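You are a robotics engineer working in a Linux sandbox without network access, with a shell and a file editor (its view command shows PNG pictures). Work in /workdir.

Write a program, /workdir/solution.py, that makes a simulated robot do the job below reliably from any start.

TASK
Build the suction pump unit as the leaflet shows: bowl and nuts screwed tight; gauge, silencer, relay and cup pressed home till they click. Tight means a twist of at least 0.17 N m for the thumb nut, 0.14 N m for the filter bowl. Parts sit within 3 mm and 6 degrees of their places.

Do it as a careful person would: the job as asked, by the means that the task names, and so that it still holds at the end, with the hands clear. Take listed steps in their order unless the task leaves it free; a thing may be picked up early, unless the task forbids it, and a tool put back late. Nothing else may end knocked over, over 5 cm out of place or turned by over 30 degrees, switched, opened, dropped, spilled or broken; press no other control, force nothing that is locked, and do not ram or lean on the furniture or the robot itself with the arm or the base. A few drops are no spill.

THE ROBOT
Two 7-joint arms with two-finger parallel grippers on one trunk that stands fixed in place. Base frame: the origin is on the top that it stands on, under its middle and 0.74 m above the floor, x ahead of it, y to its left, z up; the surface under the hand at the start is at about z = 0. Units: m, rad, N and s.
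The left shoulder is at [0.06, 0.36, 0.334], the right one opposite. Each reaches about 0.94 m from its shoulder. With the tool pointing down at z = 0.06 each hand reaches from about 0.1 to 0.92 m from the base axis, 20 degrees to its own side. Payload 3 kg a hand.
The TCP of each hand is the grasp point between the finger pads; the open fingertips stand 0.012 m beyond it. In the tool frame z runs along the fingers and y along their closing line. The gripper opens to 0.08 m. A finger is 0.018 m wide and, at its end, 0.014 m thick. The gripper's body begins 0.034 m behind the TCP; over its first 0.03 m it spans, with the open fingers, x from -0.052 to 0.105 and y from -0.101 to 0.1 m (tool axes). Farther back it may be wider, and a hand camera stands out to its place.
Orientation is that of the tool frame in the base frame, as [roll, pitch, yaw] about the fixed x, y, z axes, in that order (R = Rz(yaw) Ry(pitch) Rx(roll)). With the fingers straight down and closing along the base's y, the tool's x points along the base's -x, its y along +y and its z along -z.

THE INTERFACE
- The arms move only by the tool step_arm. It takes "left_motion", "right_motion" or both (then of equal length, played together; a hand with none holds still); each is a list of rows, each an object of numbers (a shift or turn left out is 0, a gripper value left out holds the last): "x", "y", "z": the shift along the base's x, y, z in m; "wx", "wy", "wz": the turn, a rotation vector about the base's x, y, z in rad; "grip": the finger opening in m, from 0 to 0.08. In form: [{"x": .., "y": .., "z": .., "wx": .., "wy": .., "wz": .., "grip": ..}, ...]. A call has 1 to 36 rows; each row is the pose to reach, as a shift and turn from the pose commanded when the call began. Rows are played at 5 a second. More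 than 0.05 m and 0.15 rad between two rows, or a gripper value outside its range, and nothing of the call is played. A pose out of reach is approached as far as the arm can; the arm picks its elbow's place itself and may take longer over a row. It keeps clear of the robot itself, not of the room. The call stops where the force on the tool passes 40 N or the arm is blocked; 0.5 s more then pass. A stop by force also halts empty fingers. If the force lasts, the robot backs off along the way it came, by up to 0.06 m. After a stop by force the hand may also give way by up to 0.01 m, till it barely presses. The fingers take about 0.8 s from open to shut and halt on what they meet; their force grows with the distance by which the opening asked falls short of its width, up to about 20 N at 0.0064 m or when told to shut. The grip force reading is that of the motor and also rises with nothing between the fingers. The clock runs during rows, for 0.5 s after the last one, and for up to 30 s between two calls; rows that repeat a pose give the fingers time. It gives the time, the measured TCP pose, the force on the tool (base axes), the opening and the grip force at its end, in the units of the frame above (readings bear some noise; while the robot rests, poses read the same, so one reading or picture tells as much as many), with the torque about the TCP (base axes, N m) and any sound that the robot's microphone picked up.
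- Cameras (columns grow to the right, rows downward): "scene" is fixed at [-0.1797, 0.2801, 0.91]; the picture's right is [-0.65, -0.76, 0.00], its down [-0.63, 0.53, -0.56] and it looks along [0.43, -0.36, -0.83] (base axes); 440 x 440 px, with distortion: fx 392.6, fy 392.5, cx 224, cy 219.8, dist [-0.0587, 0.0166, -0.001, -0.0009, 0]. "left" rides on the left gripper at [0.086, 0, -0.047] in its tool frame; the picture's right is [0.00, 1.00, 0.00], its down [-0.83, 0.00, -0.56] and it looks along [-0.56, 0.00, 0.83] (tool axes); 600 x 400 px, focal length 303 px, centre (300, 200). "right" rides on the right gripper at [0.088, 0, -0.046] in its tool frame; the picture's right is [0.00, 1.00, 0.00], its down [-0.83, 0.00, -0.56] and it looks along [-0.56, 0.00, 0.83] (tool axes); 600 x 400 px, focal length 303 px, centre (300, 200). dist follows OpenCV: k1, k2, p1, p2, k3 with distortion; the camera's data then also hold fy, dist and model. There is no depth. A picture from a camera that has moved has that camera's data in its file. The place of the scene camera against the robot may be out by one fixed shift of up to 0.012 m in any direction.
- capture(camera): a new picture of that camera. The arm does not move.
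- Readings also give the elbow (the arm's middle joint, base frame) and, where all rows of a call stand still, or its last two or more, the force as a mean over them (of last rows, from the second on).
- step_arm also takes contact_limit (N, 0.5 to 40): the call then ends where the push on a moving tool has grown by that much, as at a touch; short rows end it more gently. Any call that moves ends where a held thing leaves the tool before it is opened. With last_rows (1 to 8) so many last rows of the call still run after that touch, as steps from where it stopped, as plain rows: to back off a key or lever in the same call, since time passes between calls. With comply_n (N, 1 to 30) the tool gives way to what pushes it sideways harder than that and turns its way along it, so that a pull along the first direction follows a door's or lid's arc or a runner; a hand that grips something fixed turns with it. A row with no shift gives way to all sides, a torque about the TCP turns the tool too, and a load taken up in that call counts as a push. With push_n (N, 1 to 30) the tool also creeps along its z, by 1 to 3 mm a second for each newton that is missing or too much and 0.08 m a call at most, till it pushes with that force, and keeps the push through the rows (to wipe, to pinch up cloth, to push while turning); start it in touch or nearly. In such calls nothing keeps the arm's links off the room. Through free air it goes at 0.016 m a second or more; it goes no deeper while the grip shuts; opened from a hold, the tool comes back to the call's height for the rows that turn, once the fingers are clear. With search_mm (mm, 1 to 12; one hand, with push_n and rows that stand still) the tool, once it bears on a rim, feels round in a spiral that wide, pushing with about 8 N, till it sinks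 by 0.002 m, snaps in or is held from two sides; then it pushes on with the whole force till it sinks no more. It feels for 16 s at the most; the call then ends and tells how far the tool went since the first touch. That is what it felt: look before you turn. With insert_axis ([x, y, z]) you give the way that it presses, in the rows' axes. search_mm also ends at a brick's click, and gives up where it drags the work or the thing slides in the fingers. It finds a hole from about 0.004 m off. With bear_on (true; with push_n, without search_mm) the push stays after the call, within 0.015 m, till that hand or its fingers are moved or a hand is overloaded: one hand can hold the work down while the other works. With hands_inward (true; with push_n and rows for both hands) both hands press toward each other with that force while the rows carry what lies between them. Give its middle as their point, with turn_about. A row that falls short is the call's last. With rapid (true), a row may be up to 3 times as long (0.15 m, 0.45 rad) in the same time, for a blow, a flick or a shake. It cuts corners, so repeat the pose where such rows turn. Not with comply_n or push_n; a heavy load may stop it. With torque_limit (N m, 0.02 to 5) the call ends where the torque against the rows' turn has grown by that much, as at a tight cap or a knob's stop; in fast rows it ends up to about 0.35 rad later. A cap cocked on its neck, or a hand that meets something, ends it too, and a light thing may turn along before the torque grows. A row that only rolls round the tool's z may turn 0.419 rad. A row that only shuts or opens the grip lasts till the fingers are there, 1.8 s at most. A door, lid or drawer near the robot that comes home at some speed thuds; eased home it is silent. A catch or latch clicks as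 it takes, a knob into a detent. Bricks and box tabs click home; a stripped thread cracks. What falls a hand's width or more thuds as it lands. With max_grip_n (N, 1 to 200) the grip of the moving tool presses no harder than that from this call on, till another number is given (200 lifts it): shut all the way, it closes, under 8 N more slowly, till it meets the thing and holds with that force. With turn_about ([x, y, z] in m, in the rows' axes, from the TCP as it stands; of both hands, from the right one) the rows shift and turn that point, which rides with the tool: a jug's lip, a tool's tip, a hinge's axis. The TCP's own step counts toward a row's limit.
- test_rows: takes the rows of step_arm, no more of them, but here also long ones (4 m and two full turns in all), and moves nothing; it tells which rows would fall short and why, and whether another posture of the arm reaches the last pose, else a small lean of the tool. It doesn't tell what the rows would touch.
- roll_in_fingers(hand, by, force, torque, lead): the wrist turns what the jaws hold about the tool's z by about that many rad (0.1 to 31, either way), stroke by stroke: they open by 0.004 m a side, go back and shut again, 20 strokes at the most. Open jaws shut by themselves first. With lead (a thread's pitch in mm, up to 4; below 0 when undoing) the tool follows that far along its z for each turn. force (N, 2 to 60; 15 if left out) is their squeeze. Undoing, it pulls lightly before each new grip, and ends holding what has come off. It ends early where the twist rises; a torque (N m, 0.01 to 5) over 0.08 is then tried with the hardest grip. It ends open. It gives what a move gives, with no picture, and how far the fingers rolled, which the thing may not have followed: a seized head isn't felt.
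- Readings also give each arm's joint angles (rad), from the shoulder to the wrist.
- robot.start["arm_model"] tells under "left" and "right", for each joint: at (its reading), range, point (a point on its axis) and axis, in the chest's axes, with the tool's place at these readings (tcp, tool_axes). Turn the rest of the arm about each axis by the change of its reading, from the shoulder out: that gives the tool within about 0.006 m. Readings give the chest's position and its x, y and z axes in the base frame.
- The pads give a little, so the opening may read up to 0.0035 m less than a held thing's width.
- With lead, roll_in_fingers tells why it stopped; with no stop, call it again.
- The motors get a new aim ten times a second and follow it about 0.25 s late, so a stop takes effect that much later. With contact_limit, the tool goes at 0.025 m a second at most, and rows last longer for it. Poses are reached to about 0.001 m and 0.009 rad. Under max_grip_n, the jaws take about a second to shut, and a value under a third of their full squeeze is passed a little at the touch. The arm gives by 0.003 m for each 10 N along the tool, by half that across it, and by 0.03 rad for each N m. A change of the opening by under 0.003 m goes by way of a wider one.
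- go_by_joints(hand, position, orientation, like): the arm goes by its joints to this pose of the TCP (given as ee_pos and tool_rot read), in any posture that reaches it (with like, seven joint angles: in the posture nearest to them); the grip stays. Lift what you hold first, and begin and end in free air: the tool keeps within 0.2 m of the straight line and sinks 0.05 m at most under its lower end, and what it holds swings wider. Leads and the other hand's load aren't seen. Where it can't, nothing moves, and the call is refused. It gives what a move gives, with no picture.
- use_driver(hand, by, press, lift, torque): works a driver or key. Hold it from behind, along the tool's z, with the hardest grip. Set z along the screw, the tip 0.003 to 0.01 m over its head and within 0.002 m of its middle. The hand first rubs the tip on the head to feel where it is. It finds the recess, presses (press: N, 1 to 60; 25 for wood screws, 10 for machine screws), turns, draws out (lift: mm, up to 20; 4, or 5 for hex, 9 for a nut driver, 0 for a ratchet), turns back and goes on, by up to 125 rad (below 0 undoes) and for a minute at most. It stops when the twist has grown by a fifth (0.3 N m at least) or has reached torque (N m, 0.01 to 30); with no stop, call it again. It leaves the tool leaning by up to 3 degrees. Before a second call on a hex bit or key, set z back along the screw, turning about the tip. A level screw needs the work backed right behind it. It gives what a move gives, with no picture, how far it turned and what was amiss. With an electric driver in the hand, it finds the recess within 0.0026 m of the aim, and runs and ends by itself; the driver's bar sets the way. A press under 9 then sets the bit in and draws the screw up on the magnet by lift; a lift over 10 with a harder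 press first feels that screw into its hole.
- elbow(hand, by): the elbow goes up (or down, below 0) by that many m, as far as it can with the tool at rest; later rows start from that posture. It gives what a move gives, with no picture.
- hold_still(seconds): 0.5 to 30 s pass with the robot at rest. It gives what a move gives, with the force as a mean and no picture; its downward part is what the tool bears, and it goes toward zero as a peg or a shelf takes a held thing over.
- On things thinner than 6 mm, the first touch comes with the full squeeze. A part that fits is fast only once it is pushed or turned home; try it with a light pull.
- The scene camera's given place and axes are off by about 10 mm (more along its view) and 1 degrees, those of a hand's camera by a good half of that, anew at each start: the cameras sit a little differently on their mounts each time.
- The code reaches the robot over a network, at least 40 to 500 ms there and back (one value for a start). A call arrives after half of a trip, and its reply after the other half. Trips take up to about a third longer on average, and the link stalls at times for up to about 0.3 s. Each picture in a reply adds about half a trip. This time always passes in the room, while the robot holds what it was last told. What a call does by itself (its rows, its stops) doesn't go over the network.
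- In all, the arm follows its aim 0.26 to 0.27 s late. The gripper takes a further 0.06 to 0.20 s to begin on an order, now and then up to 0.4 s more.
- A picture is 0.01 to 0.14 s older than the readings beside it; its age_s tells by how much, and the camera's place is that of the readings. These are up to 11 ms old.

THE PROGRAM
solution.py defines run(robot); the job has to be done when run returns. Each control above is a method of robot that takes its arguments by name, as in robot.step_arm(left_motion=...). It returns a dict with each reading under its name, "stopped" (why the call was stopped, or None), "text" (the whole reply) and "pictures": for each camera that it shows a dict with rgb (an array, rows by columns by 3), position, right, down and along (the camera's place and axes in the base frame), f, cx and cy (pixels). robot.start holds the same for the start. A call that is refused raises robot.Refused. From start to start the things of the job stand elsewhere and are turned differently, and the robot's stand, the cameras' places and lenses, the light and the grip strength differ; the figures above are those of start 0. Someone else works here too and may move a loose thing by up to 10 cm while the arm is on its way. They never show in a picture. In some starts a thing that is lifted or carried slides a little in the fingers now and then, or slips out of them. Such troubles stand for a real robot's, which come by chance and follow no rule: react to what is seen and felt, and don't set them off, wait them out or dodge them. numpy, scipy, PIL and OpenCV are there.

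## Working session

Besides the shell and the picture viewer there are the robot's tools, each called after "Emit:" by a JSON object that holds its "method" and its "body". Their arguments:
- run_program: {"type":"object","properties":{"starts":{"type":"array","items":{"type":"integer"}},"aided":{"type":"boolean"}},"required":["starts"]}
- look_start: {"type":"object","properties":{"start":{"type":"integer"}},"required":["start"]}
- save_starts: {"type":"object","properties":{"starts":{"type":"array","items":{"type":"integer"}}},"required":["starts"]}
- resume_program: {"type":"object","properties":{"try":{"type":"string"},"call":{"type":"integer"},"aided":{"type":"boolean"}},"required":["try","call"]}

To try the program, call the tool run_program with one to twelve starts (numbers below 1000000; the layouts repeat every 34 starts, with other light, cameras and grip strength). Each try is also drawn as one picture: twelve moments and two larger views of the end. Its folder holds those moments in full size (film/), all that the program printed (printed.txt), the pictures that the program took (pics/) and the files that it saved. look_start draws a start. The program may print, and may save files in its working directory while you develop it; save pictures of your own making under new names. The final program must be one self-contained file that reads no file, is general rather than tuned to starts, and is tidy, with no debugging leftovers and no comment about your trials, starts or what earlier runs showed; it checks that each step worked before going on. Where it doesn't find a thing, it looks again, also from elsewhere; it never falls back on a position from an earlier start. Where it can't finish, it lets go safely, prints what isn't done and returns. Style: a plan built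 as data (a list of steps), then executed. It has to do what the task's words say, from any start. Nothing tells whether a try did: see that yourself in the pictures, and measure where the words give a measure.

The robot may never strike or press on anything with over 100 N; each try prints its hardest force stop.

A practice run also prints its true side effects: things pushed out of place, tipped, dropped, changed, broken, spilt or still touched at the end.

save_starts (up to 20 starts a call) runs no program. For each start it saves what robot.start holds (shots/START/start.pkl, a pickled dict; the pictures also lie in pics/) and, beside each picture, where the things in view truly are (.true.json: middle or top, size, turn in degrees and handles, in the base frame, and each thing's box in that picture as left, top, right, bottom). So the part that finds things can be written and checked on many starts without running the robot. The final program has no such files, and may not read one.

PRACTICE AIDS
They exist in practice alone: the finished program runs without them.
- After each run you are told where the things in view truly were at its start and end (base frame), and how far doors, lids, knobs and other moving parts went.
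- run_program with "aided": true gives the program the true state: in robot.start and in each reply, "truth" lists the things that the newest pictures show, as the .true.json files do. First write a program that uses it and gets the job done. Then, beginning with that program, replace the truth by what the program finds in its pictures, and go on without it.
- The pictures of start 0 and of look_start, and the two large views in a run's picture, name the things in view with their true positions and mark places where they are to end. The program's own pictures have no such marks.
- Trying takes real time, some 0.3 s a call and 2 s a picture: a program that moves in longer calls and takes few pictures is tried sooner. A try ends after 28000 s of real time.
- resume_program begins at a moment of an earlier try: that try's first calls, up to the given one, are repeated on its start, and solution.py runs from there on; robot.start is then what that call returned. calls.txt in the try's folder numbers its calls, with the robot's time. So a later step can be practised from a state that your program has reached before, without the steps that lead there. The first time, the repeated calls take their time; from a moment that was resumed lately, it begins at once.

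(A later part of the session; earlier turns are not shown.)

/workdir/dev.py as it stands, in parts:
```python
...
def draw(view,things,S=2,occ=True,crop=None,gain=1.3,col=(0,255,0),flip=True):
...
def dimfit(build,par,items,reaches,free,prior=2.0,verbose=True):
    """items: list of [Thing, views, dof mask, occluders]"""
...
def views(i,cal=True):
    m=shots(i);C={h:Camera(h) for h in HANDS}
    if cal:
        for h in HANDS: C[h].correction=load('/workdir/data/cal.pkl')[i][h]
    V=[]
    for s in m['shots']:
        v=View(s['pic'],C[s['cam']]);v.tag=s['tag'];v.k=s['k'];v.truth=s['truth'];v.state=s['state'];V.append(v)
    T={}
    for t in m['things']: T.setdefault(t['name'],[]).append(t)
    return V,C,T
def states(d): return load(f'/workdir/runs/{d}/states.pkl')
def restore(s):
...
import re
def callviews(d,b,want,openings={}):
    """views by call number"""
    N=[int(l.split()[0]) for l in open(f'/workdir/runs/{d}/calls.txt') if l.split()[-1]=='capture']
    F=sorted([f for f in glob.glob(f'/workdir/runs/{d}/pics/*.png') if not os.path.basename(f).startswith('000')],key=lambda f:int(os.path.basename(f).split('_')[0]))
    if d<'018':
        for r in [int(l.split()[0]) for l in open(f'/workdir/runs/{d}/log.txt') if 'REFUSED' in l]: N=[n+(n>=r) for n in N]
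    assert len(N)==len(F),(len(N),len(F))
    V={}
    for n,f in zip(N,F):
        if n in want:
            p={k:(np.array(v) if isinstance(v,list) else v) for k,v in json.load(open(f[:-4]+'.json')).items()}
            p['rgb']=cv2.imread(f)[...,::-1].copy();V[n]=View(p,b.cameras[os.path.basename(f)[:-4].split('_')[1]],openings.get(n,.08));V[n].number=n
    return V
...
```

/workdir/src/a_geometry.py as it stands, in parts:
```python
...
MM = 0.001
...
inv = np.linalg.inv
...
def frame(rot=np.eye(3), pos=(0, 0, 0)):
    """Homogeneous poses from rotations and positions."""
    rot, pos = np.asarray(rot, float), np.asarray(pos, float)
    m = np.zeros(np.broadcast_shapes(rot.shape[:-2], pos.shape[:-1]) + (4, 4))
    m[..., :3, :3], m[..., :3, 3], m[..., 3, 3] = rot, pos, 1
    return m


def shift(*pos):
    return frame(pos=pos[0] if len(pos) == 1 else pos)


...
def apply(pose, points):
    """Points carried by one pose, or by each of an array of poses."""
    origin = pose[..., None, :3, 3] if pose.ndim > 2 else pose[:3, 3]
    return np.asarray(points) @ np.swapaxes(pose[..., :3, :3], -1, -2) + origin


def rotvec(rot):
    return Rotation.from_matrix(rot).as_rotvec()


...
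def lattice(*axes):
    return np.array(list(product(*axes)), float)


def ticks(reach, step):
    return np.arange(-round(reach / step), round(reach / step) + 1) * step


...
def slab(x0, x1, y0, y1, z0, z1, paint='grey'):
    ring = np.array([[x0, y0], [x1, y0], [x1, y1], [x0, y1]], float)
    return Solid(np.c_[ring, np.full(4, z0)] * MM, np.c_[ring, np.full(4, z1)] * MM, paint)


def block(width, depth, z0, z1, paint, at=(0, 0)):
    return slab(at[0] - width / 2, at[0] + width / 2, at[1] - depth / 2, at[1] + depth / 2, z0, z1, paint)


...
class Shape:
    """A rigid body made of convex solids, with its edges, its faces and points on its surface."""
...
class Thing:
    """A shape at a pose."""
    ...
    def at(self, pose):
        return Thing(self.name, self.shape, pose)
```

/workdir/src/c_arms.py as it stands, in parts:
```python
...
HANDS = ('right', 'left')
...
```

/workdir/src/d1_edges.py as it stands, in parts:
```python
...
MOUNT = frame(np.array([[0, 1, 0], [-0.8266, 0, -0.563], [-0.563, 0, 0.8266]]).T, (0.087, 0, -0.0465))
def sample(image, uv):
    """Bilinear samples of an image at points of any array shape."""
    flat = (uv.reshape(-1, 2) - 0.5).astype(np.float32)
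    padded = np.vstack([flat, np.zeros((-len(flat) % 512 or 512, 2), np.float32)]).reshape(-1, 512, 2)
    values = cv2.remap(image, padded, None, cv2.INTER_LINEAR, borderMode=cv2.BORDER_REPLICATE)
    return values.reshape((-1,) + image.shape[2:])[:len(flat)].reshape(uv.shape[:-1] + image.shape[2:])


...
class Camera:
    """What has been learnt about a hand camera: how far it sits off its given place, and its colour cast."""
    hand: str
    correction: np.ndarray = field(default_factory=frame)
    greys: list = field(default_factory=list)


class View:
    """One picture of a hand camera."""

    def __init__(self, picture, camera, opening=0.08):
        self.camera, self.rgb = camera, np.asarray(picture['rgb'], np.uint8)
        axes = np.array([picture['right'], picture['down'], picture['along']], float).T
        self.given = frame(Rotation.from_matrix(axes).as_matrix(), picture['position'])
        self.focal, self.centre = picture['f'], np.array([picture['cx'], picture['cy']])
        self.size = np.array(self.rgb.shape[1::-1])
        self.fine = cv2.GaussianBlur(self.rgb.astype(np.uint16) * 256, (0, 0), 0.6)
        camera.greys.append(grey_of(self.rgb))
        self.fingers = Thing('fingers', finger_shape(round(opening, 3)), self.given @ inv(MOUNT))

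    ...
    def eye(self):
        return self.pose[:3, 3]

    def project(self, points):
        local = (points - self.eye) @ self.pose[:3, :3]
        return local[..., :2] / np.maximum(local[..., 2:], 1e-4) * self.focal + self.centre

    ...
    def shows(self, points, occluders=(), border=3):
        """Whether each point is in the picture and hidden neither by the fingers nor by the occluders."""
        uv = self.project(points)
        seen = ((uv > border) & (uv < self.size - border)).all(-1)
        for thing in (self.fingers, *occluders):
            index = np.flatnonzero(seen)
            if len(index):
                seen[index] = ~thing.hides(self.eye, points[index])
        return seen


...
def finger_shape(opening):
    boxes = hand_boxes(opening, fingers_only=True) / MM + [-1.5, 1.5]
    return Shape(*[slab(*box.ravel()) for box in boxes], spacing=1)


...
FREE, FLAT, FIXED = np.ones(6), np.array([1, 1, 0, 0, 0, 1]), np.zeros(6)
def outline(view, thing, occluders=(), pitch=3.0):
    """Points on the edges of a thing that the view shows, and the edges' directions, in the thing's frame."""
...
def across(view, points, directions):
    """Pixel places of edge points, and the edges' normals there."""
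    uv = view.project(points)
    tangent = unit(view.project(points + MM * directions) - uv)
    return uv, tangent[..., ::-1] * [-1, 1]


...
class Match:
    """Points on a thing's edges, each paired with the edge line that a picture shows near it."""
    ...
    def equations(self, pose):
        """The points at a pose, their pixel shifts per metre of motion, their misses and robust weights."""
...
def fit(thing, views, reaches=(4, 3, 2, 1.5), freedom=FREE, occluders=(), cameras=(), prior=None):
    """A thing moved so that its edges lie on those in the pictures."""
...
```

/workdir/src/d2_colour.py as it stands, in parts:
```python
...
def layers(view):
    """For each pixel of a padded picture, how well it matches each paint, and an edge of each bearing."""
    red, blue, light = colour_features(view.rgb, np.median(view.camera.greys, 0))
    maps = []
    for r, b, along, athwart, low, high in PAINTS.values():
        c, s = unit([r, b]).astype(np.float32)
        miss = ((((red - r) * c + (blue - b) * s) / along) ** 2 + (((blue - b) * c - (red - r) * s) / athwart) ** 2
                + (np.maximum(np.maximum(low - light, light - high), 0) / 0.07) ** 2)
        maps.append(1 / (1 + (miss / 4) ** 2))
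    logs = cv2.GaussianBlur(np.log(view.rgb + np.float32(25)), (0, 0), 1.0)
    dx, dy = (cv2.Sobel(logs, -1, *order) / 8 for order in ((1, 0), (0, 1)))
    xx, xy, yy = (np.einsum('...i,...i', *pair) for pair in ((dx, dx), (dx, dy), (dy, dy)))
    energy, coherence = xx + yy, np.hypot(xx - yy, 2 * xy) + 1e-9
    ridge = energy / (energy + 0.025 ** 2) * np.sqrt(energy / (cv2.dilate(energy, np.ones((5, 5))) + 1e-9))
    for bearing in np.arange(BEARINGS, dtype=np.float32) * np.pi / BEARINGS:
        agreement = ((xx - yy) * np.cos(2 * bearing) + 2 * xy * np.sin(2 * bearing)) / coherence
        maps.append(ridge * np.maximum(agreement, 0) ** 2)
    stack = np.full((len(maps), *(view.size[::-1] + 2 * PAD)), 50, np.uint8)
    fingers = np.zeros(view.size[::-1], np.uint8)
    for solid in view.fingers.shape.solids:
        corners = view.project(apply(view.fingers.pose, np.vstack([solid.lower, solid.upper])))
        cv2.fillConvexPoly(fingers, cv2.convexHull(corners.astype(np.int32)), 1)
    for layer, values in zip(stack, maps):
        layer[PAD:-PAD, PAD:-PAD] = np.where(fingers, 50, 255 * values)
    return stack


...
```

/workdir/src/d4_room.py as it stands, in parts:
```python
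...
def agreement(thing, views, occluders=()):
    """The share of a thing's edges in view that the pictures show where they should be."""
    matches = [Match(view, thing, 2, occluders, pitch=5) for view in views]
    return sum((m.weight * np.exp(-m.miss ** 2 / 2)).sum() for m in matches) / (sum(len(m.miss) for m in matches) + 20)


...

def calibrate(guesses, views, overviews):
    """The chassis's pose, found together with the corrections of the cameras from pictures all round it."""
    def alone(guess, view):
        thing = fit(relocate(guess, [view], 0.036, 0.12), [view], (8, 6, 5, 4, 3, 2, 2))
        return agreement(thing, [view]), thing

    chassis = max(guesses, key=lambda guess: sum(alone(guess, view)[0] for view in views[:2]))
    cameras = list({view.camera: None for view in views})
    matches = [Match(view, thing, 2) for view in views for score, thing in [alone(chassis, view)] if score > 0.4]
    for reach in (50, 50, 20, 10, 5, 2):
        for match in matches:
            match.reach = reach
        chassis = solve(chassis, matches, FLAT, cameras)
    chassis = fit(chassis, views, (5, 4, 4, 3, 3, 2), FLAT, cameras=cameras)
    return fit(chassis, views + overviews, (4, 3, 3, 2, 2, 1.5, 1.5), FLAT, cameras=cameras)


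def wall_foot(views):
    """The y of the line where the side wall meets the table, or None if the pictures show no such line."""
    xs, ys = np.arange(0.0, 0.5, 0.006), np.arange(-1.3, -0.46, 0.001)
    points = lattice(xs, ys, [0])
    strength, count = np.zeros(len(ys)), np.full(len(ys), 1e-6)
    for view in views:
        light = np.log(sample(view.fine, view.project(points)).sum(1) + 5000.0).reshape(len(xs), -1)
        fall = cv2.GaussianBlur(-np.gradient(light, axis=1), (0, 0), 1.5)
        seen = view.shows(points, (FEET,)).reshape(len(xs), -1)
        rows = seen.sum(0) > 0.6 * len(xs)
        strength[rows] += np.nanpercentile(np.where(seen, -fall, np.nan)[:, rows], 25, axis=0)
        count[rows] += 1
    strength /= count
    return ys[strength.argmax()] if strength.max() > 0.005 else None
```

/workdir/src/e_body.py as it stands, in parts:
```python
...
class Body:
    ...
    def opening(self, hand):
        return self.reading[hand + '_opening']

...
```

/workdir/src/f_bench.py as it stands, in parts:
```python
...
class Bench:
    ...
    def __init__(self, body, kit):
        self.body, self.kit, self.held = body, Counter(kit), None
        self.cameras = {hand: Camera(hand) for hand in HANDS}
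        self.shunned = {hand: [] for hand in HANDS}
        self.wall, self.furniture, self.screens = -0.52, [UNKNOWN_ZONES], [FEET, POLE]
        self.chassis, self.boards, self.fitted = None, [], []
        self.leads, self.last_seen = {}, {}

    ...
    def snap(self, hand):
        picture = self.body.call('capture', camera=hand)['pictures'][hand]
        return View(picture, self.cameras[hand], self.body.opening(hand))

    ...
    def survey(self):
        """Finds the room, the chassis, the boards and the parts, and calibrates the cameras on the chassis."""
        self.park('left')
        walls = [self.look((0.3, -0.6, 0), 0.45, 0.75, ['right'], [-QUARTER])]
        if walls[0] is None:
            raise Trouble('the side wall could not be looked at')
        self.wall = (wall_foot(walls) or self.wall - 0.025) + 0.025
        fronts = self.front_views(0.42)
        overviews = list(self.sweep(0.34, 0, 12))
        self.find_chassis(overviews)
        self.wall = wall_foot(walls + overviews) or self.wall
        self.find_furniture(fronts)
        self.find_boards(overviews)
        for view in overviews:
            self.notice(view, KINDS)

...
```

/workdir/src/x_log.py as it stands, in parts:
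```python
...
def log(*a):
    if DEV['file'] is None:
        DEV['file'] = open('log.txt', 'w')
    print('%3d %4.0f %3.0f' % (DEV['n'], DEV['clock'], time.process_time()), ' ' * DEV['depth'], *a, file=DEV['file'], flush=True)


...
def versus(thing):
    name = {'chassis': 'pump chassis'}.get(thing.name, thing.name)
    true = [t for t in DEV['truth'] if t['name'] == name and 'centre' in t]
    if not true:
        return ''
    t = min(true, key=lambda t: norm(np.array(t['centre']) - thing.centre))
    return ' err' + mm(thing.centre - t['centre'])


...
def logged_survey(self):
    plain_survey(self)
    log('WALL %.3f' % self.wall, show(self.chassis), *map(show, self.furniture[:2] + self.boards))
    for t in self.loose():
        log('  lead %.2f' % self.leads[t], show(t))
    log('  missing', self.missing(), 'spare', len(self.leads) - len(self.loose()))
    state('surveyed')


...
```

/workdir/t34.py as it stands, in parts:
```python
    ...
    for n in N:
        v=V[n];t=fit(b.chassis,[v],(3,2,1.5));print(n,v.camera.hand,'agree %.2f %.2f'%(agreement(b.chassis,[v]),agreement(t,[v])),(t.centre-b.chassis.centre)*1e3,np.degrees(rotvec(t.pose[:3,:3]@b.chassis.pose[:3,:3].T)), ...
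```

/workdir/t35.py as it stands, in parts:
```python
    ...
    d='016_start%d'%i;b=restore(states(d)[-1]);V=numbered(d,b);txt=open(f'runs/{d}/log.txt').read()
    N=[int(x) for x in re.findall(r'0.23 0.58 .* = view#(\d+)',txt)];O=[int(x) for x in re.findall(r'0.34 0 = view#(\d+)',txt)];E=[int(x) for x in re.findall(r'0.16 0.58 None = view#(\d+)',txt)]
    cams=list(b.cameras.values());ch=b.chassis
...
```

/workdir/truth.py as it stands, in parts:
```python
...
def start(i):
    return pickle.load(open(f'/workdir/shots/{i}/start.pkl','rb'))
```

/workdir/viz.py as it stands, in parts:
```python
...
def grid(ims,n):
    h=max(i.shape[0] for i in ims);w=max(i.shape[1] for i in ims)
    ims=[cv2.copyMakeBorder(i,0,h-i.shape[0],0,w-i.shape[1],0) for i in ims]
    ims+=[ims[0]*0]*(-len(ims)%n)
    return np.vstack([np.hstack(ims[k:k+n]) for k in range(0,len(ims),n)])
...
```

View /workdir/pics/a.png

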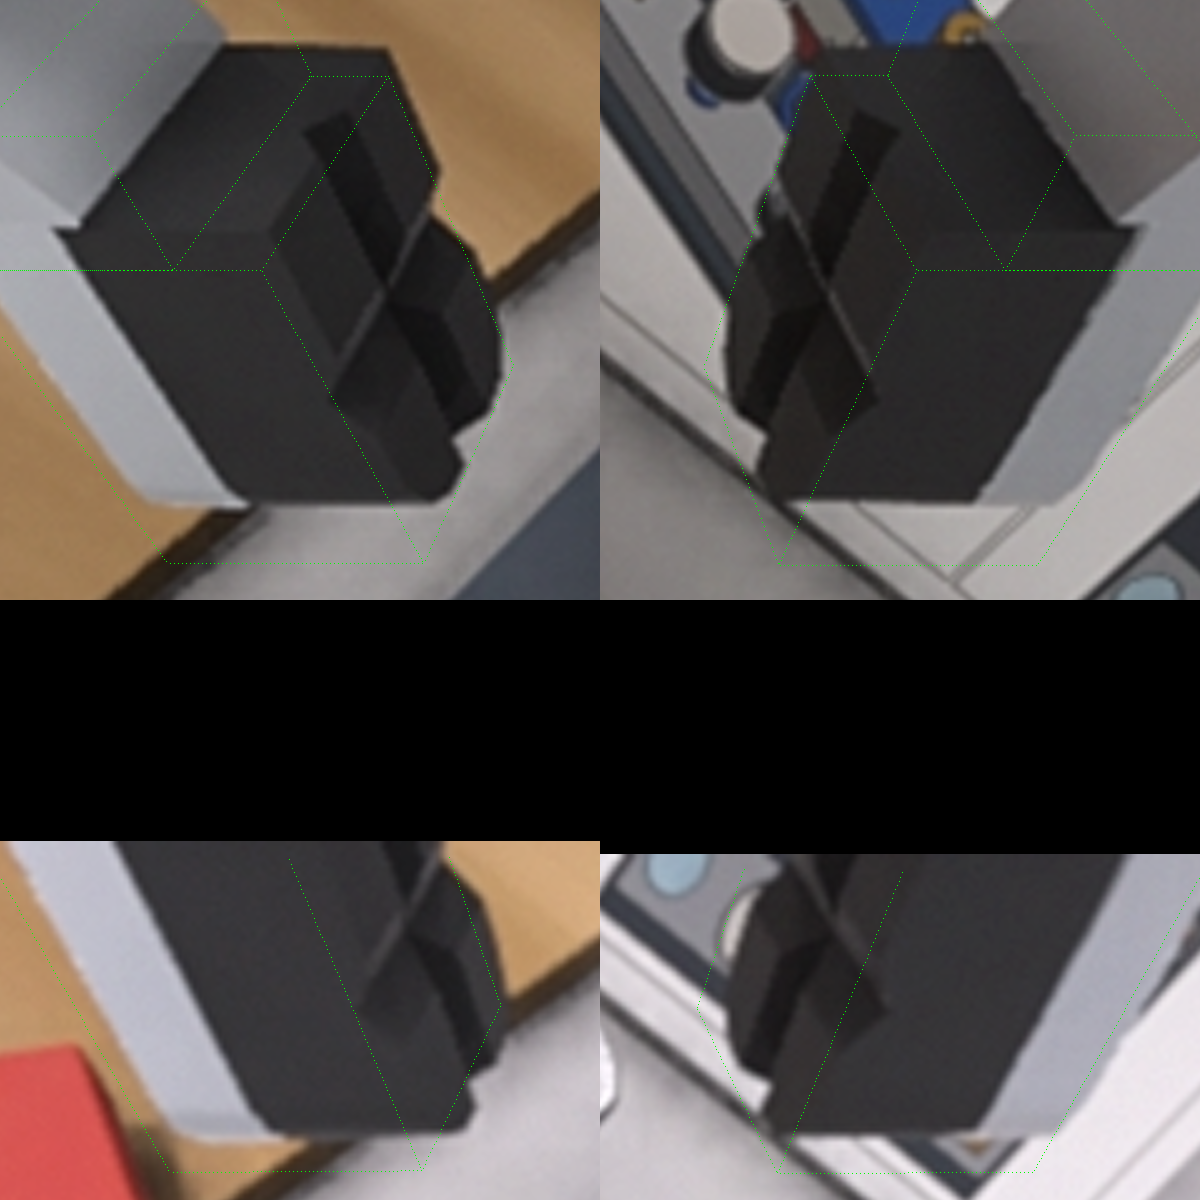

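```bash
cd /workdir; cat truth.py | head -40; cat > t38.py <<'EOF'
from dev import *
# pad dims from raw start pictures (uncalibrated), free camera pose per picture
def padshape(p,o):
    return [slab(-p['b'],p['a'],*sorted((s*o/2/MM+s*p['y0'],s*(o/2/MM+p['t']))),p['z0'],p['z1'],'dark') for s in (-1,1)]
par=dict(a=8.75,b=8.75,y0=0,t=8,z0=-5.6,z1=10.5)
out=[];ims=[]
for i in list(range(36))+[68,69]:
    st=TR.start(i)
    for h in HANDS:
        v=View(st['pictures'][h],Camera(h));v.fingers=Thing('x',v.fingers.shape,shift(0,0,9))
        tool=frame(Rotation.from_euler('xyz',st[h+'_tool_rot']).as_matrix(),st[h+'_ee_pos'])
        t=Thing('pads',Shape(*padshape(par,st[h+'_opening']),spacing=1),tool)
        ax=v.given[:3,:3]
        C=[t.at(shift(ax@o)@tool) for o in lattice(*[ticks(.008,.002)]*2,ticks(.008,.004))]
        sc=[]
        for c in C:
            m=Match(v,c,4,pitch=8);sc.append((m.weight*np.exp(-m.miss**2/12)).mean() if len(m.miss) else 0)
        R=[fit(C[k],[v],(6,4,3,2,2),np.array([1,1,1,.1,.1,.1])) for k in np.argsort(sc)[::-1][:8]]
        r=max(R,key=lambda r:agreement(r,[v]))
        d=inv(tool)@r.pose
        out.append((i,h,v.focal,agreement(r,[v]),d))
        print(i,h,'f%.0f'%v.focal,'%.2f'%agreement(r,[v]),d[:3,3]*1e3,np.degrees(rotvec(d[:3,:3])))
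        if len(ims)<12 and h=='left': ims.append(draw(v,[r],S=3,crop=(apply(r.pose,np.array([0,.043,.002])),170),gain=1.5))
pickle.dump(out,open('data/pads0.pkl','wb'))
D=np.array([o[4][:3,3] for o in out])*1e3;print(np.median(D,0),D.mean(0),D.std(0))
cv2.imwrite('pics/a.png',grid(ims,4))
EOF
time python3 t38.py | tail -40
```

```text
import json,pickle,numpy as np
def truth(i):
    return json.load(open(f'/workdir/shots/{i}/pics/000_scene.true.json'))['things']
def start(i):
    return pickle.load(open(f'/workdir/shots/{i}/start.pkl','rb'))
18 left f303 0.19 [-0.929 -5.197  4.9  ] [-17.178  -8.573 -50.736]
19 right f303 0.19 [-5.899  6.495  7.545] [ 22.701 -42.226   9.024]
19 left f303 0.25 [-13.911   0.999  -2.918] [-20.59   34.946 -29.52 ]
20 right f303 0.16 [ 3.814 -4.338  7.876] [  7.301 -86.802  -8.935]
20 left f303 0.16 [-1.405  6.65   6.929] [-33.054 -18.461 -39.365]
21 right f303 0.18 [-1.971  2.546  4.7  ] [-24.598  15.093 -53.866]
21 left f303 0.19 [-0.692  1.816 -1.213] [ 15.332 -16.328  22.318]
22 right f303 0.25 [-12.14   -5.414  -0.226] [ 7.591 27.851 60.147]
22 left f303 0.17 [ 7.178 -6.47  -8.274] [  4.392 -45.239  40.061]
23 right f303 0.28 [7.239 4.932 1.498] [-62.316 -13.086 -67.015]
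23 left f303 0.15 [ 5.272 -4.481 -6.711] [ -8.777  -6.362 -18.858]
24 right f303 0.16 [ 2.409 -1.646 -2.786] [26.182 -0.35  40.478]
24 left f303 0.15 [ 5.918  0.452 -6.803] [  1.106 -21.859   0.863]
25 right f303 0.23 [3.932 1.15  4.511] [ 36.233 -26.688  44.81 ]
25 left f303 0.13 [ 2.673 -5.358 -5.961] [-13.142 -32.563  -8.93 ]
26 right f303 0.21 [-0.959 -6.789 10.861] [-20.035 -95.178  -4.448]
26 left f303 0.21 [ 6.305  2.718 -5.848] [-26.552   9.059 -14.919]
27 right f303 0.18 [-0.408 -0.316  2.989] [ 10.955  -5.176 -22.116]
27 left f303 0.12 [ 0.565 -4.27   2.022] [-10.622  10.296 -36.138]
28 right f303 0.20 [-8.227  6.982  6.852] [37.425  4.04  40.496]
28 left f303 0.12 [ 1.441  0.685 -2.669] [ 25.691 -14.652  41.205]
29 right f303 0.22 [-8.025 -7.153 -0.15 ] [ 10.217 -22.135 -12.644]
29 left f303 0.17 [-3.674  5.927 -1.792] [-29.301   8.904 -77.231]
30 right f303 0.20 [ 0.994 -5.295  1.578] [-13.55   -5.29   -6.675]
30 left f303 0.08 [ 0.832 -0.29   9.389] [ 22.614 -25.006  -7.483]
31 right f303 0.22 [ 0.821  3.657 -6.603] [ 14.431  32.815 -63.18 ]
31 left f303 0.20 [-10.778  -5.385   3.145] [ 20.624 -18.593  52.274]
32 right f303 0.23 [3.405 4.211 7.026] [-35.7   -41.49  -73.925]
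32 left f303 0.19 [-2.565 -2.489  6.651] [ -5.35  -24.146 -18.261]
33 right f303 0.19 [-5.381 -3.933  4.898] [  0.124  15.47  -19.807]
33 left f303 0.13 [-7.871  1.029  7.124] [ 3.153  1.513 19.313]
34 right f303 0.29 [-5.754 -1.6    2.893] [43.458  7.088 61.211]
34 left f303 0.10 [-2.265  1.542 -1.346] [-10.668 -47.785 -16.879]
35 right f303 0.26 [-4.39  -4.906  2.461] [  4.022 -38.89   23.284]
35 left f303 0.17 [ 7.949 -7.96  -3.137] [ -8.99  -26.165  11.807]
68 right f303 0.21 [ 1.029 -1.059 10.367] [ 30.673 -20.158  33.966]
68 left f303 0.08 [-2.6   -6.919 -9.886] [ -3.816 -29.596  -8.476]
69 right f303 0.16 [-3.642  4.68   6.028] [-12.65   17.22    5.579]
69 left f303 0.17 [ 1.    -6.948  5.406] [40.323 40.982 61.107]
[-1.416 -0.303  3.045] [-1.426 -0.781  1.884] [5.252 4.337 5.636]
real	0m22.948s
user	0m22.865s
sys	0m0.104s
```

```bash
cd /workdir; sed -i 's/np.array(\[1,1,1,.1,.1,.1\])/np.array([1,1,1,0,0,0])/' t38.py; python3 t38.py | tail -22
```

```text
27 left f303 0.36 [ 2.779 -4.639  0.264] [ 0. -0. -0.]
28 right f303 0.33 [ 7.693  4.199 -3.469] [0. 0. 0.]
28 left f303 0.37 [ 7.9    2.189 -5.908] [-0. -0.  0.]
29 right f303 0.33 [-6.826 -6.713 -0.727] [-0. -0.  0.]
29 left f303 0.35 [ 4.832  6.507 -7.645] [0. 0. 0.]
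30 right f303 0.36 [ 1.642 -4.753  0.655] [-0. -0.  0.]
30 left f303 0.36 [3.72  0.541 6.993] [-0.  0. -0.]
31 right f303 0.37 [-2.284 -0.548 -8.019] [-0. -0.  0.]
31 left f303 0.37 [-6.134 -5.641 -0.75 ] [-0.  0. -0.]
32 right f303 0.33 [0.93  2.526 7.871] [-0. -0.  0.]
32 left f303 0.35 [-0.088 -3.69   4.686] [-0. -0.  0.]
33 right f303 0.36 [-1.721  1.374  3.045] [-0. -0. -0.]
33 left f303 0.34 [-0.361 -1.873  3.115] [ 0. -0. -0.]
34 right f303 0.37 [ 4.368  1.725 -0.913] [ 0. -0. -0.]
34 left f303 0.34 [-0.499  4.241 -5.398] [ 0. -0. -0.]
35 right f303 0.33 [-4.568  8.007 -7.67 ] [ 0.  0. -0.]
35 left f303 0.36 [-0.062 -3.101  1.206] [ 0.  0. -0.]
68 right f303 0.31 [ 1.326 -0.095 -8.257] [ 0. -0.  0.]
68 left f303 0.27 [ -3.167   1.66  -10.984] [ 0. -0. -0.]
69 right f303 0.33 [3.435 2.016 3.057] [ 0. -0.  0.]
69 left f303 0.36 [ 5.963 -1.649  2.359] [-0.  0.  0.]
[ 0.093 -0.314 -0.667] [ 0.653 -0.41  -0.813] [4.421 3.749 5.591]
```

View /workdir/pics/a.png

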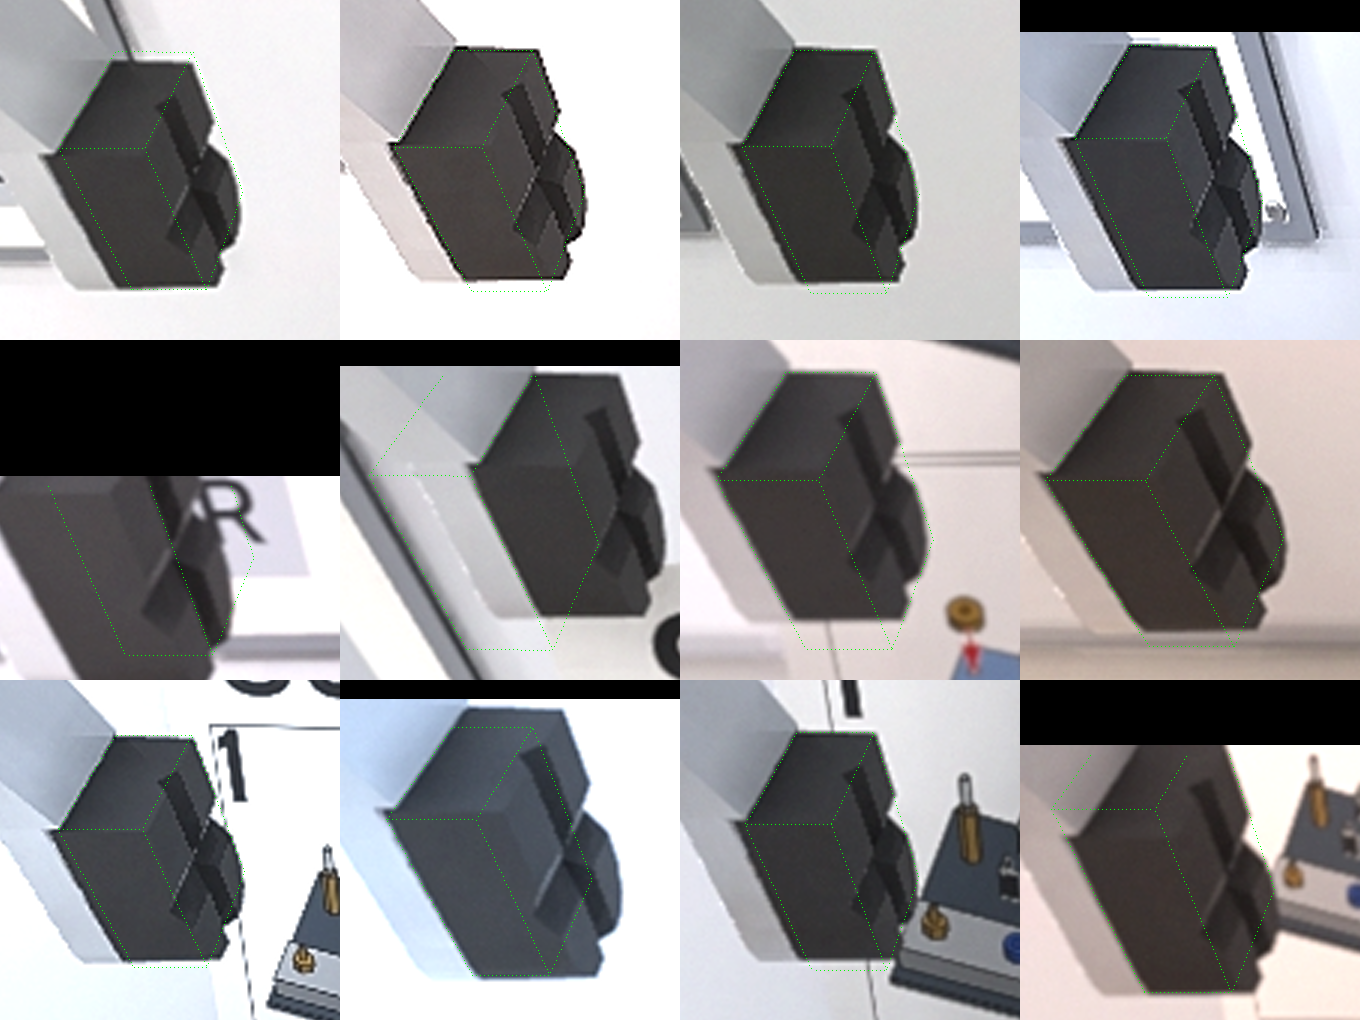

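```bash
cd /workdir; cat > t38.py <<'EOF'
from dev import *
def padshape(p,o=.08):
    return [slab(-p['b'],p['a'],*sorted((s*o/2/MM+s*p['y0'],s*(o/2/MM+p['t']))),p['z0'],p['z1'],'dark') for s in (-1,1)]
par=dict(a=8.75,b=8.75,y0=0,t=8.5,z0=-5.6,z1=9.2)
def lock(v,t):
    tool=t.pose;ax=v.given[:3,:3]
    pts,dirs,_=outline(v,t,pitch=4)
    O=lattice(*[ticks(.012,.001)]*2,ticks(.012,.002))@ax.T
    uv,nrm=across(v,apply(tool,pts),dirs@tool[:3,:3].T)
    U=v.project(apply(tool,pts)[None]+O[:,None])
    L=np.log(cv2.GaussianBlur(v.rgb.astype(np.float32).mean(2),(0,0),1.5)+20)
    sc=np.abs(sample(L,U+2*nrm)-sample(L,U-2*nrm)).clip(0,.5).mean(1)
    return fit(t.at(shift(O[sc.argmax()])@tool),[v],(4,3,2,2),FREE,prior=(shift(O[sc.argmax()])@tool,[1,1,1,.03,.03,.03],np.eye(3)))
items=[];ims=[];tools=[]
for i in list(range(36))+[68,69]:
    st=TR.start(i)
    for h in HANDS:
        v=View(st['pictures'][h],Camera(h));v.fingers=Thing('x',v.fingers.shape,shift(0,0,9))
        tool=frame(Rotation.from_euler('xyz',st[h+'_tool_rot']).as_matrix(),st[h+'_ee_pos'])
        r=lock(v,Thing('pads',Shape(*padshape(par),spacing=1),tool))
        items.append([r,[v],np.array([1,1,1,1,0,1]),()]);tools.append(tool)
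dimfit(padshape,par,items,(3,3,2,2,2,1.5),['a','b','t','z0','z1','y0'][2:5:2],prior=1)
for (r,(v,),*_),tool in zip(items,tools):
    if len(ims)<12 and v.camera.hand=='left': ims.append(draw(v,[r],S=3,crop=(apply(r.pose,np.array([0,.043,.002])),170),gain=1.5))
print(np.round([agreement(r,vs) for r,vs,*_ in items],2));print(sorted({round(vs[0].focal) for r,vs,*_ in items}))
D=np.array([(inv(tool)@r.pose)[:3,3] for (r,*_),tool in zip(items,tools)])*1e3;print(np.median(D,0),D.mean(0),D.std(0),np.abs(D).max(0))
cv2.imwrite('pics/a.png',grid(ims,4))
EOF
time python3 t38.py | tail -40
```

```text
rms 0.52 {'t': 9.15, 'z1': 9.23}
[0.47 0.46 0.47 0.48 0.47 0.46 0.44 0.48 0.48 0.33 0.48 0.48 0.45 0.45 0.46 0.46 0.45 0.48 0.45 0.5  0.45 0.46 0.44 0.47 0.49 0.45 0.47 0.49 0.44 0.49 0.5  0.47 0.51 0.48 0.5  0.5  0.44 0.44 0.45
 0.47 0.46 0.5  0.45 0.46 0.46 0.48 0.42 0.49 0.47 0.49 0.44 0.31 0.49 0.48 0.45 0.45 0.45 0.48 0.48 0.46 0.46 0.45 0.47 0.5  0.46 0.44 0.48 0.44 0.46 0.49 0.45 0.47 0.45 0.37 0.43 0.43]
[303]
[ 0.41  -0.694 -0.544] [ 1.018 -0.573 -0.351] [4.65  3.174 5.365] [13.79   8.466 13.469]
real	0m12.901s
user	0m11.228s
sys	0m2.407s
```

View /workdir/pics/a.png

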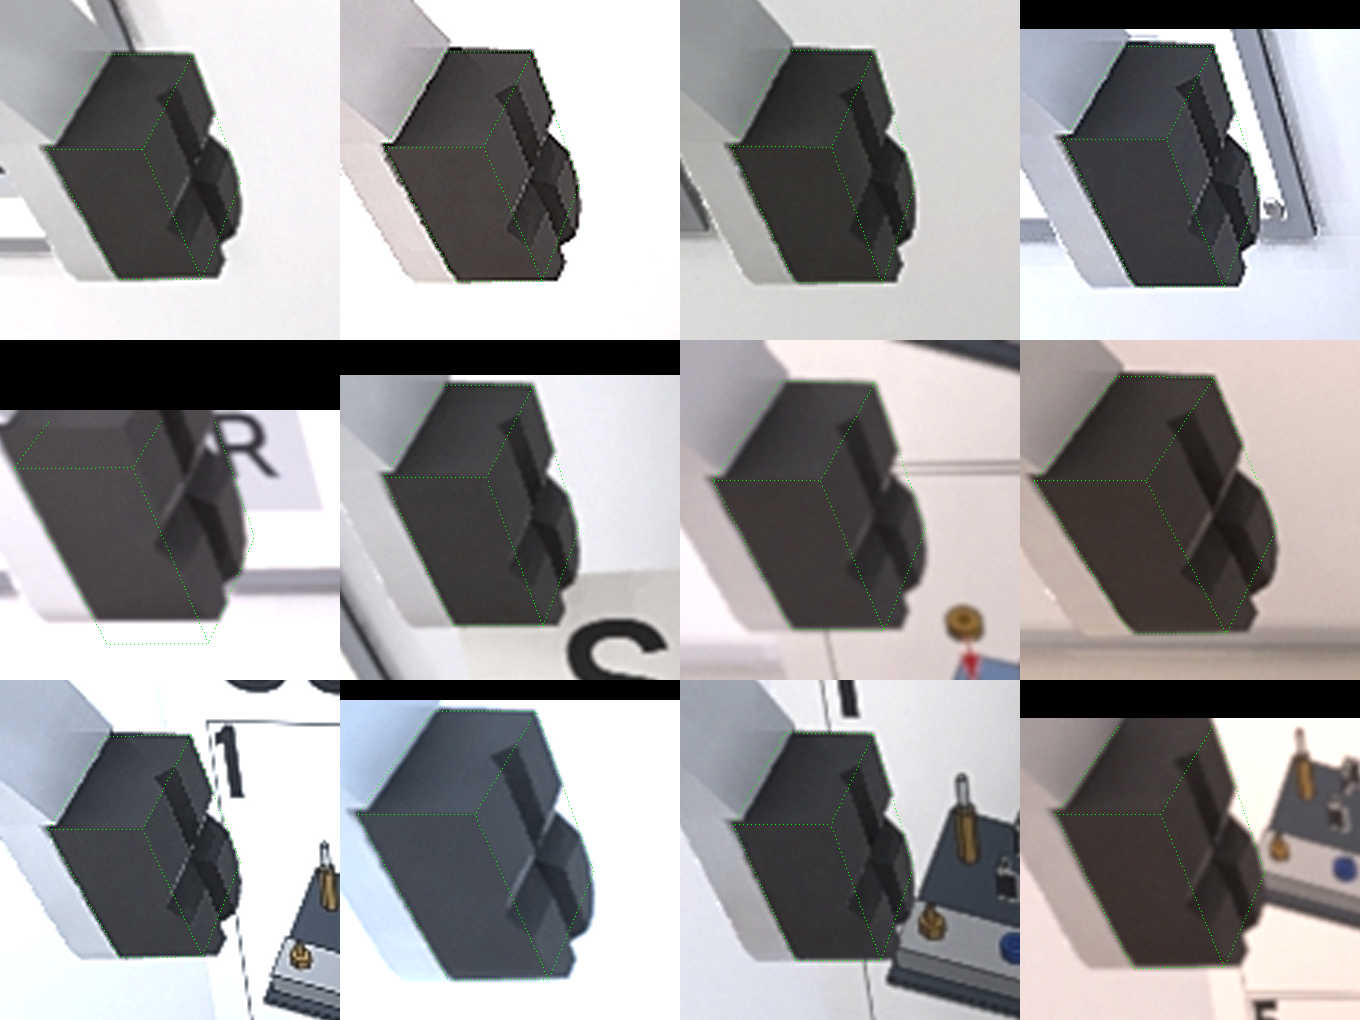

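```bash
cd /workdir; python3 - <<'EOF'
s=open('src/d1_edges.py').read()
s=s.replace('''    greys: list = field(default_factory=list)

''','''    greys: list = field(default_factory=list)
    anchor: object = None

''')
s=s.replace('''    """What has been learnt about a hand camera: how far it sits off its given place, and its colour cast."""''',
'''    """What has been learnt about a hand camera: how far it sits off its given place, and its colour cast.

    Its anchor is a match of the hand's own pads, which ties the correction down at close range.
    """''')
s=s.replace('''    def __init__(self, picture, camera, opening=0.08):
        self.camera, self.rgb''','''    def __init__(self, picture, camera, tool, opening):
        self.picture, self.tool, self.opening = picture, tool, opening
        self.camera, self.rgb''')
s=s.replace('''        self.fingers = Thing('fingers', finger_shape(round(opening, 3)), self.given @ inv(MOUNT))''',
'''        self.fingers = [Thing('fingers', finger_shape(round(opening, 4)), tool)]''')
s=s.replace("for thing in (self.fingers, *occluders):","for thing in (*self.fingers, *occluders):")
s=s.replace('''    for match in matches:
        points, slope, miss, weight = match.equations(thing.pose)
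        rows, view = np.zeros((len(miss), size)), match.view
        rows[:, :6] = np.c_[slope, np.cross(points - thing.centre, slope)] * freedom
''','''    terms = [(match, thing.pose, freedom, 1) for match in matches]
    for match, pose, free, trust in terms + [(c.anchor, c.anchor.view.tool, FIXED, 40) for c in cameras]:
        points, slope, miss, weight = match.equations(pose)
        rows, view, weight = np.zeros((len(miss), size)), match.view, trust * weight
        rows[:, :6] = np.c_[slope, np.cross(points - thing.centre, slope)] * free
''')
open('src/d1_edges.py','w').write(s)
s=open('src/d2_colour.py').read()
s=s.replace('''    for solid in view.fingers.shape.solids:
        corners = view.project(apply(view.fingers.pose, np.vstack([solid.lower, solid.upper])))''','''    for solid in view.fingers[0].shape.solids:
        corners = view.project(apply(view.tool, np.vstack([solid.lower, solid.upper])))''')
open('src/d2_colour.py','w').write(s)
s=open('src/d4_room.py').read()
s=s.replace('''def calibrate(guesses''','''def anchor(views):
    """Ties a camera to its hand by the pads, which stay sharp in a blend of its pictures while all else blurs."""
    last, half = views[-1], views[-1].opening / 2 / MM
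    blend = np.mean([view.rgb for view in views], 0)
    view = View({**last.picture, 'rgb': blend}, last.camera, last.tool, last.opening)
    view.fingers, light = [], np.log(cv2.GaussianBlur(blend.mean(2), (0, 0), 1.5) + 20)
    pads = Thing('pads', Shape(*[block(17.5, 9.15, -5.6, 9.23, 'dark', (0, s * (half + 4.575))) for s in (1, -1)]), view.tool)
    points, directions, _ = outline(view, pads, pitch=4)
    normal = across(view, apply(pads.pose, points), directions @ pads.pose[:3, :3].T)[1]
    offsets = lattice(ticks(0.018, 0.001), ticks(0.018, 0.001), ticks(0.018, 0.003)) @ view.pose[:3, :3].T
    rim, inside = (view.project(apply(pads.pose, p) + offsets[:, None]) for p in (points, pads.shape.skin[::4]))
    steps = np.abs(sample(light, rim + 2 * normal) - sample(light, rim - 2 * normal)).clip(0, 0.5)
    pose = shift(offsets[(steps.mean(1) - 0.3 * sample(light, inside).mean(1)).argmax()]) @ pads.pose
    pads = fit(pads.at(pose), [view], (4, 3, 2, 2), prior=(pose, [1, 1, 1, 0.03, 0.03, 0.03], np.eye(3)))
    view.camera.anchor = Match(view, pads, 1.5)
    view.camera.correction = inv(view.given) @ shift(view.tool[:3, 3] - pads.pose[:3, 3]) @ view.pose


def calibrate(guesses''')
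s=s.replace('''        for match in matches:
            match.reach = reach''','''        for match in matches + [camera.anchor for camera in cameras]:
            match.reach = reach''')
s=s.replace('''    chassis = max(guesses, key=lambda guess: sum(alone(guess, view)[0] for view in views[:2]))
    cameras = list({view.camera: None for view in views})
''','''    cameras = list({view.camera: None for view in views})
    for camera in cameras:
        anchor([view for view in overviews + views if view.camera is camera])
    chassis = max(guesses, key=lambda guess: sum(alone(guess, view)[0] for view in views[:2]))
''')
open('src/d4_room.py','w').write(s)
s=open('src/f_bench.py').read()
s=s.replace("return View(picture, self.cameras[hand], self.body.opening(hand))","return View(picture, self.cameras[hand], self.body.pose(hand), self.body.opening(hand))")
open('src/f_bench.py','w').write(s)
s=open('dev.py').read()
s=s.replace('''def callviews(d,b,want,openings={}):''','''@cache
def mounts(i):
    st=TR.start(i);M={}
    for h in HANDS:
        tool=frame(Rotation.from_euler('xyz',st[h+'_tool_rot']).as_matrix(),st[h+'_ee_pos']);M[h]=inv(tool)@View(st['pictures'][h],Camera(h),tool,.08).given
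    return M
def mkview(p,cam,i,opening=.08):
    v=View(p,Camera(cam.hand),frame(),.08);return View(p,cam,v.given@inv(mounts(i)[cam.hand]),opening)
def callviews(d,b,want,openings={}):''')
s=s.replace("V[n]=View(p,b.cameras[os.path.basename(f)[:-4].split('_')[1]],openings.get(n,.08))","V[n]=mkview(p,b.cameras[os.path.basename(f)[:-4].split('_')[1]],int(d.split('start')[1]),openings.get(n,.08))")
s=s.replace("v=View(s['pic'],C[s['cam']]);","v=mkview(s['pic'],C[s['cam']],i);")
open('dev.py','w').write(s)
EOF
cat > t39.py <<'EOF'
from dev import *
for d in sys.argv[1:]:
    S=states(d);s=[s for s in S if s['tag']=='surveyed'][0];b=restore(s);old={h:c.correction.copy() for h,c in b.cameras.items()}
    L=open(f'runs/{d}/log.txt').read();L=L[:L.index('WALL')]
    ov=[int(x) for x in re.findall(r'0.34 0 .*?= view#(\d+)',L)];cl=[int(x) for x in re.findall(r'view#(\d+)',L[L.index('find_chassis'):].split('\n',1)[1].split('wall_foot')[0])]
    for c in b.cameras.values(): c.correction=frame()
    V=callviews(d,b,ov+cl);t=time.process_time()
    ch=calibrate([b.chassis],[V[n] for n in cl],[V[n] for n in ov])
    tr=[t for t in s['truth'] if t['name']=='pump chassis']
    print(d,len(ov),len(cl),'%.1fs'%(time.process_time()-t),'agree %.2f'%agreement(ch,[V[n] for n in cl]),'moved',(ch.centre-b.chassis.centre)*1e3,'err',(ch.centre-tr[0]['centre'])*1e3 if tr else '')
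    for h,c in b.cameras.items():
        m=c.anchor;_,_,miss,w=m.equations(m.view.tool)
        print('  ',h,'old',old[h][:3,3]*1e3,np.degrees(rotvec(old[h][:3,:3])),'new',c.correction[:3,3]*1e3,np.degrees(rotvec(c.correction[:3,:3])),'anchor rms %.2f w %.2f'%(np.sqrt((w*miss**2).sum()/w.sum()),w.mean()))
    f=fit(ch,list(V.values()),(3,2,2,1.5,1.5),np.array([1,1,1,0,0,1]),cameras=list(b.cameras.values()));print('   free z',(f.centre-ch.centre)*1e3,'agree %.2f'%agreement(f,[V[n] for n in cl]))
EOF
python3 t39.py 017_start9 017_start2 017_start13 017_start15 017_start20 017_start23
```

```text
017_start9 6 8 3.5s agree 0.65 moved [-0.047  0.027  0.   ] err [ 0.551  0.774 -0.25 ]
   right old [ 0.606  2.662 -3.554] [ 0.316  0.325 -0.296] new [-1.264  2.06  -3.852] [ 0.173  0.65  -0.229] anchor rms 0.62 w 0.46
   left old [2.461 2.596 7.892] [0.049 0.019 0.228] new [2.323 1.769 8.039] [-0.136  0.026  0.131] anchor rms 0.56 w 0.50
   free z [-0.092  0.054 -0.564] agree 0.66
017_start2 5 8 3.1s agree 0.65 moved [ 0.148 -0.263  0.   ] err [-0.112 -0.796 -0.25 ]
   right old [ 2.352 -5.418 -9.604] [ 0.068 -0.205  0.295] new [ 4.199 -4.502 -8.849] [ 0.218 -0.553  0.265] anchor rms 0.60 w 0.48
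   left old [ 4.489  1.413 -4.07 ] [ 0.452 -0.484 -0.213] new [ 4.748  2.594 -3.944] [ 0.707 -0.571 -0.219] anchor rms 0.60 w 0.44
   free z [ 0.042 -0.005  0.237] agree 0.65
017_start13 6 8 3.1s agree 0.63 moved [ 0.028 -0.093  0.   ] err [ 0.969  0.245 -0.25 ]
   right old [  0.614  -2.564 -13.536] [ 0.073  0.172 -0.26 ] new [ -0.639  -3.809 -13.813] [-0.151  0.363 -0.229] anchor rms 0.59 w 0.47
   left old [2.237 0.756 6.161] [ 0.356 -0.115 -0.219] new [3.052 0.415 6.024] [ 0.252 -0.288 -0.206] anchor rms 0.52 w 0.47
   free z [-0.008 -0.005 -0.055] agree 0.62
017_start15 9 7 2.8s agree 0.67 moved [ 0.216 -0.275  0.   ] err [-0.7    0.455 -0.25 ]
   right old [ 6.396 -1.956 -2.27 ] [ 0.245 -0.437  0.073] new [ 5.713  0.383 -1.371] [ 0.644 -0.337  0.026] anchor rms 0.63 w 0.48
   left old [ 0.2    3.176 -7.906] [ 0.149 -0.385  0.126] new [-1.157  4.081 -7.527] [ 0.297 -0.153  0.081] anchor rms 0.56 w 0.51
   free z [-0.053 -0.068 -0.42 ] agree 0.68
017_start20 6 8 3.0s agree 0.63 moved [-0.034 -0.048  0.   ] err [ 1.433 -0.362 -0.25 ]
   right old [ 3.011 -2.592  9.654] [ 0.773  0.391 -0.328] new [ 2.889 -3.658  9.404] [0.552 0.427 0.004] anchor rms 0.45 w 0.55
   left old [-5.931  3.479 -6.198] [ 0.032 -0.114 -0.316] new [-4.555  1.954 -5.574] [-0.299 -0.399 -0.035] anchor rms 0.54 w 0.47
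   free z [-0.015  0.009 -0.423] agree 0.63
017_start23 7 8 3.0s agree 0.61 moved [ 0.126 -0.02   0.   ] err [ 0.775 -0.967 -0.25 ]
   right old [-1.644  5.585 -3.332] [ 0.199 -0.108 -0.136] new [-0.283  5.644 -3.749] [ 0.188 -0.311 -0.104] anchor rms 0.46 w 0.49
   left old [1.027 1.866 9.615] [ 0.153 -0.052 -0.113] new [ 2.567  1.691 10.038] [ 0.11  -0.4   -0.065] anchor rms 0.51 w 0.50
   free z [-0.02  -0.013 -0.349] agree 0.61
```

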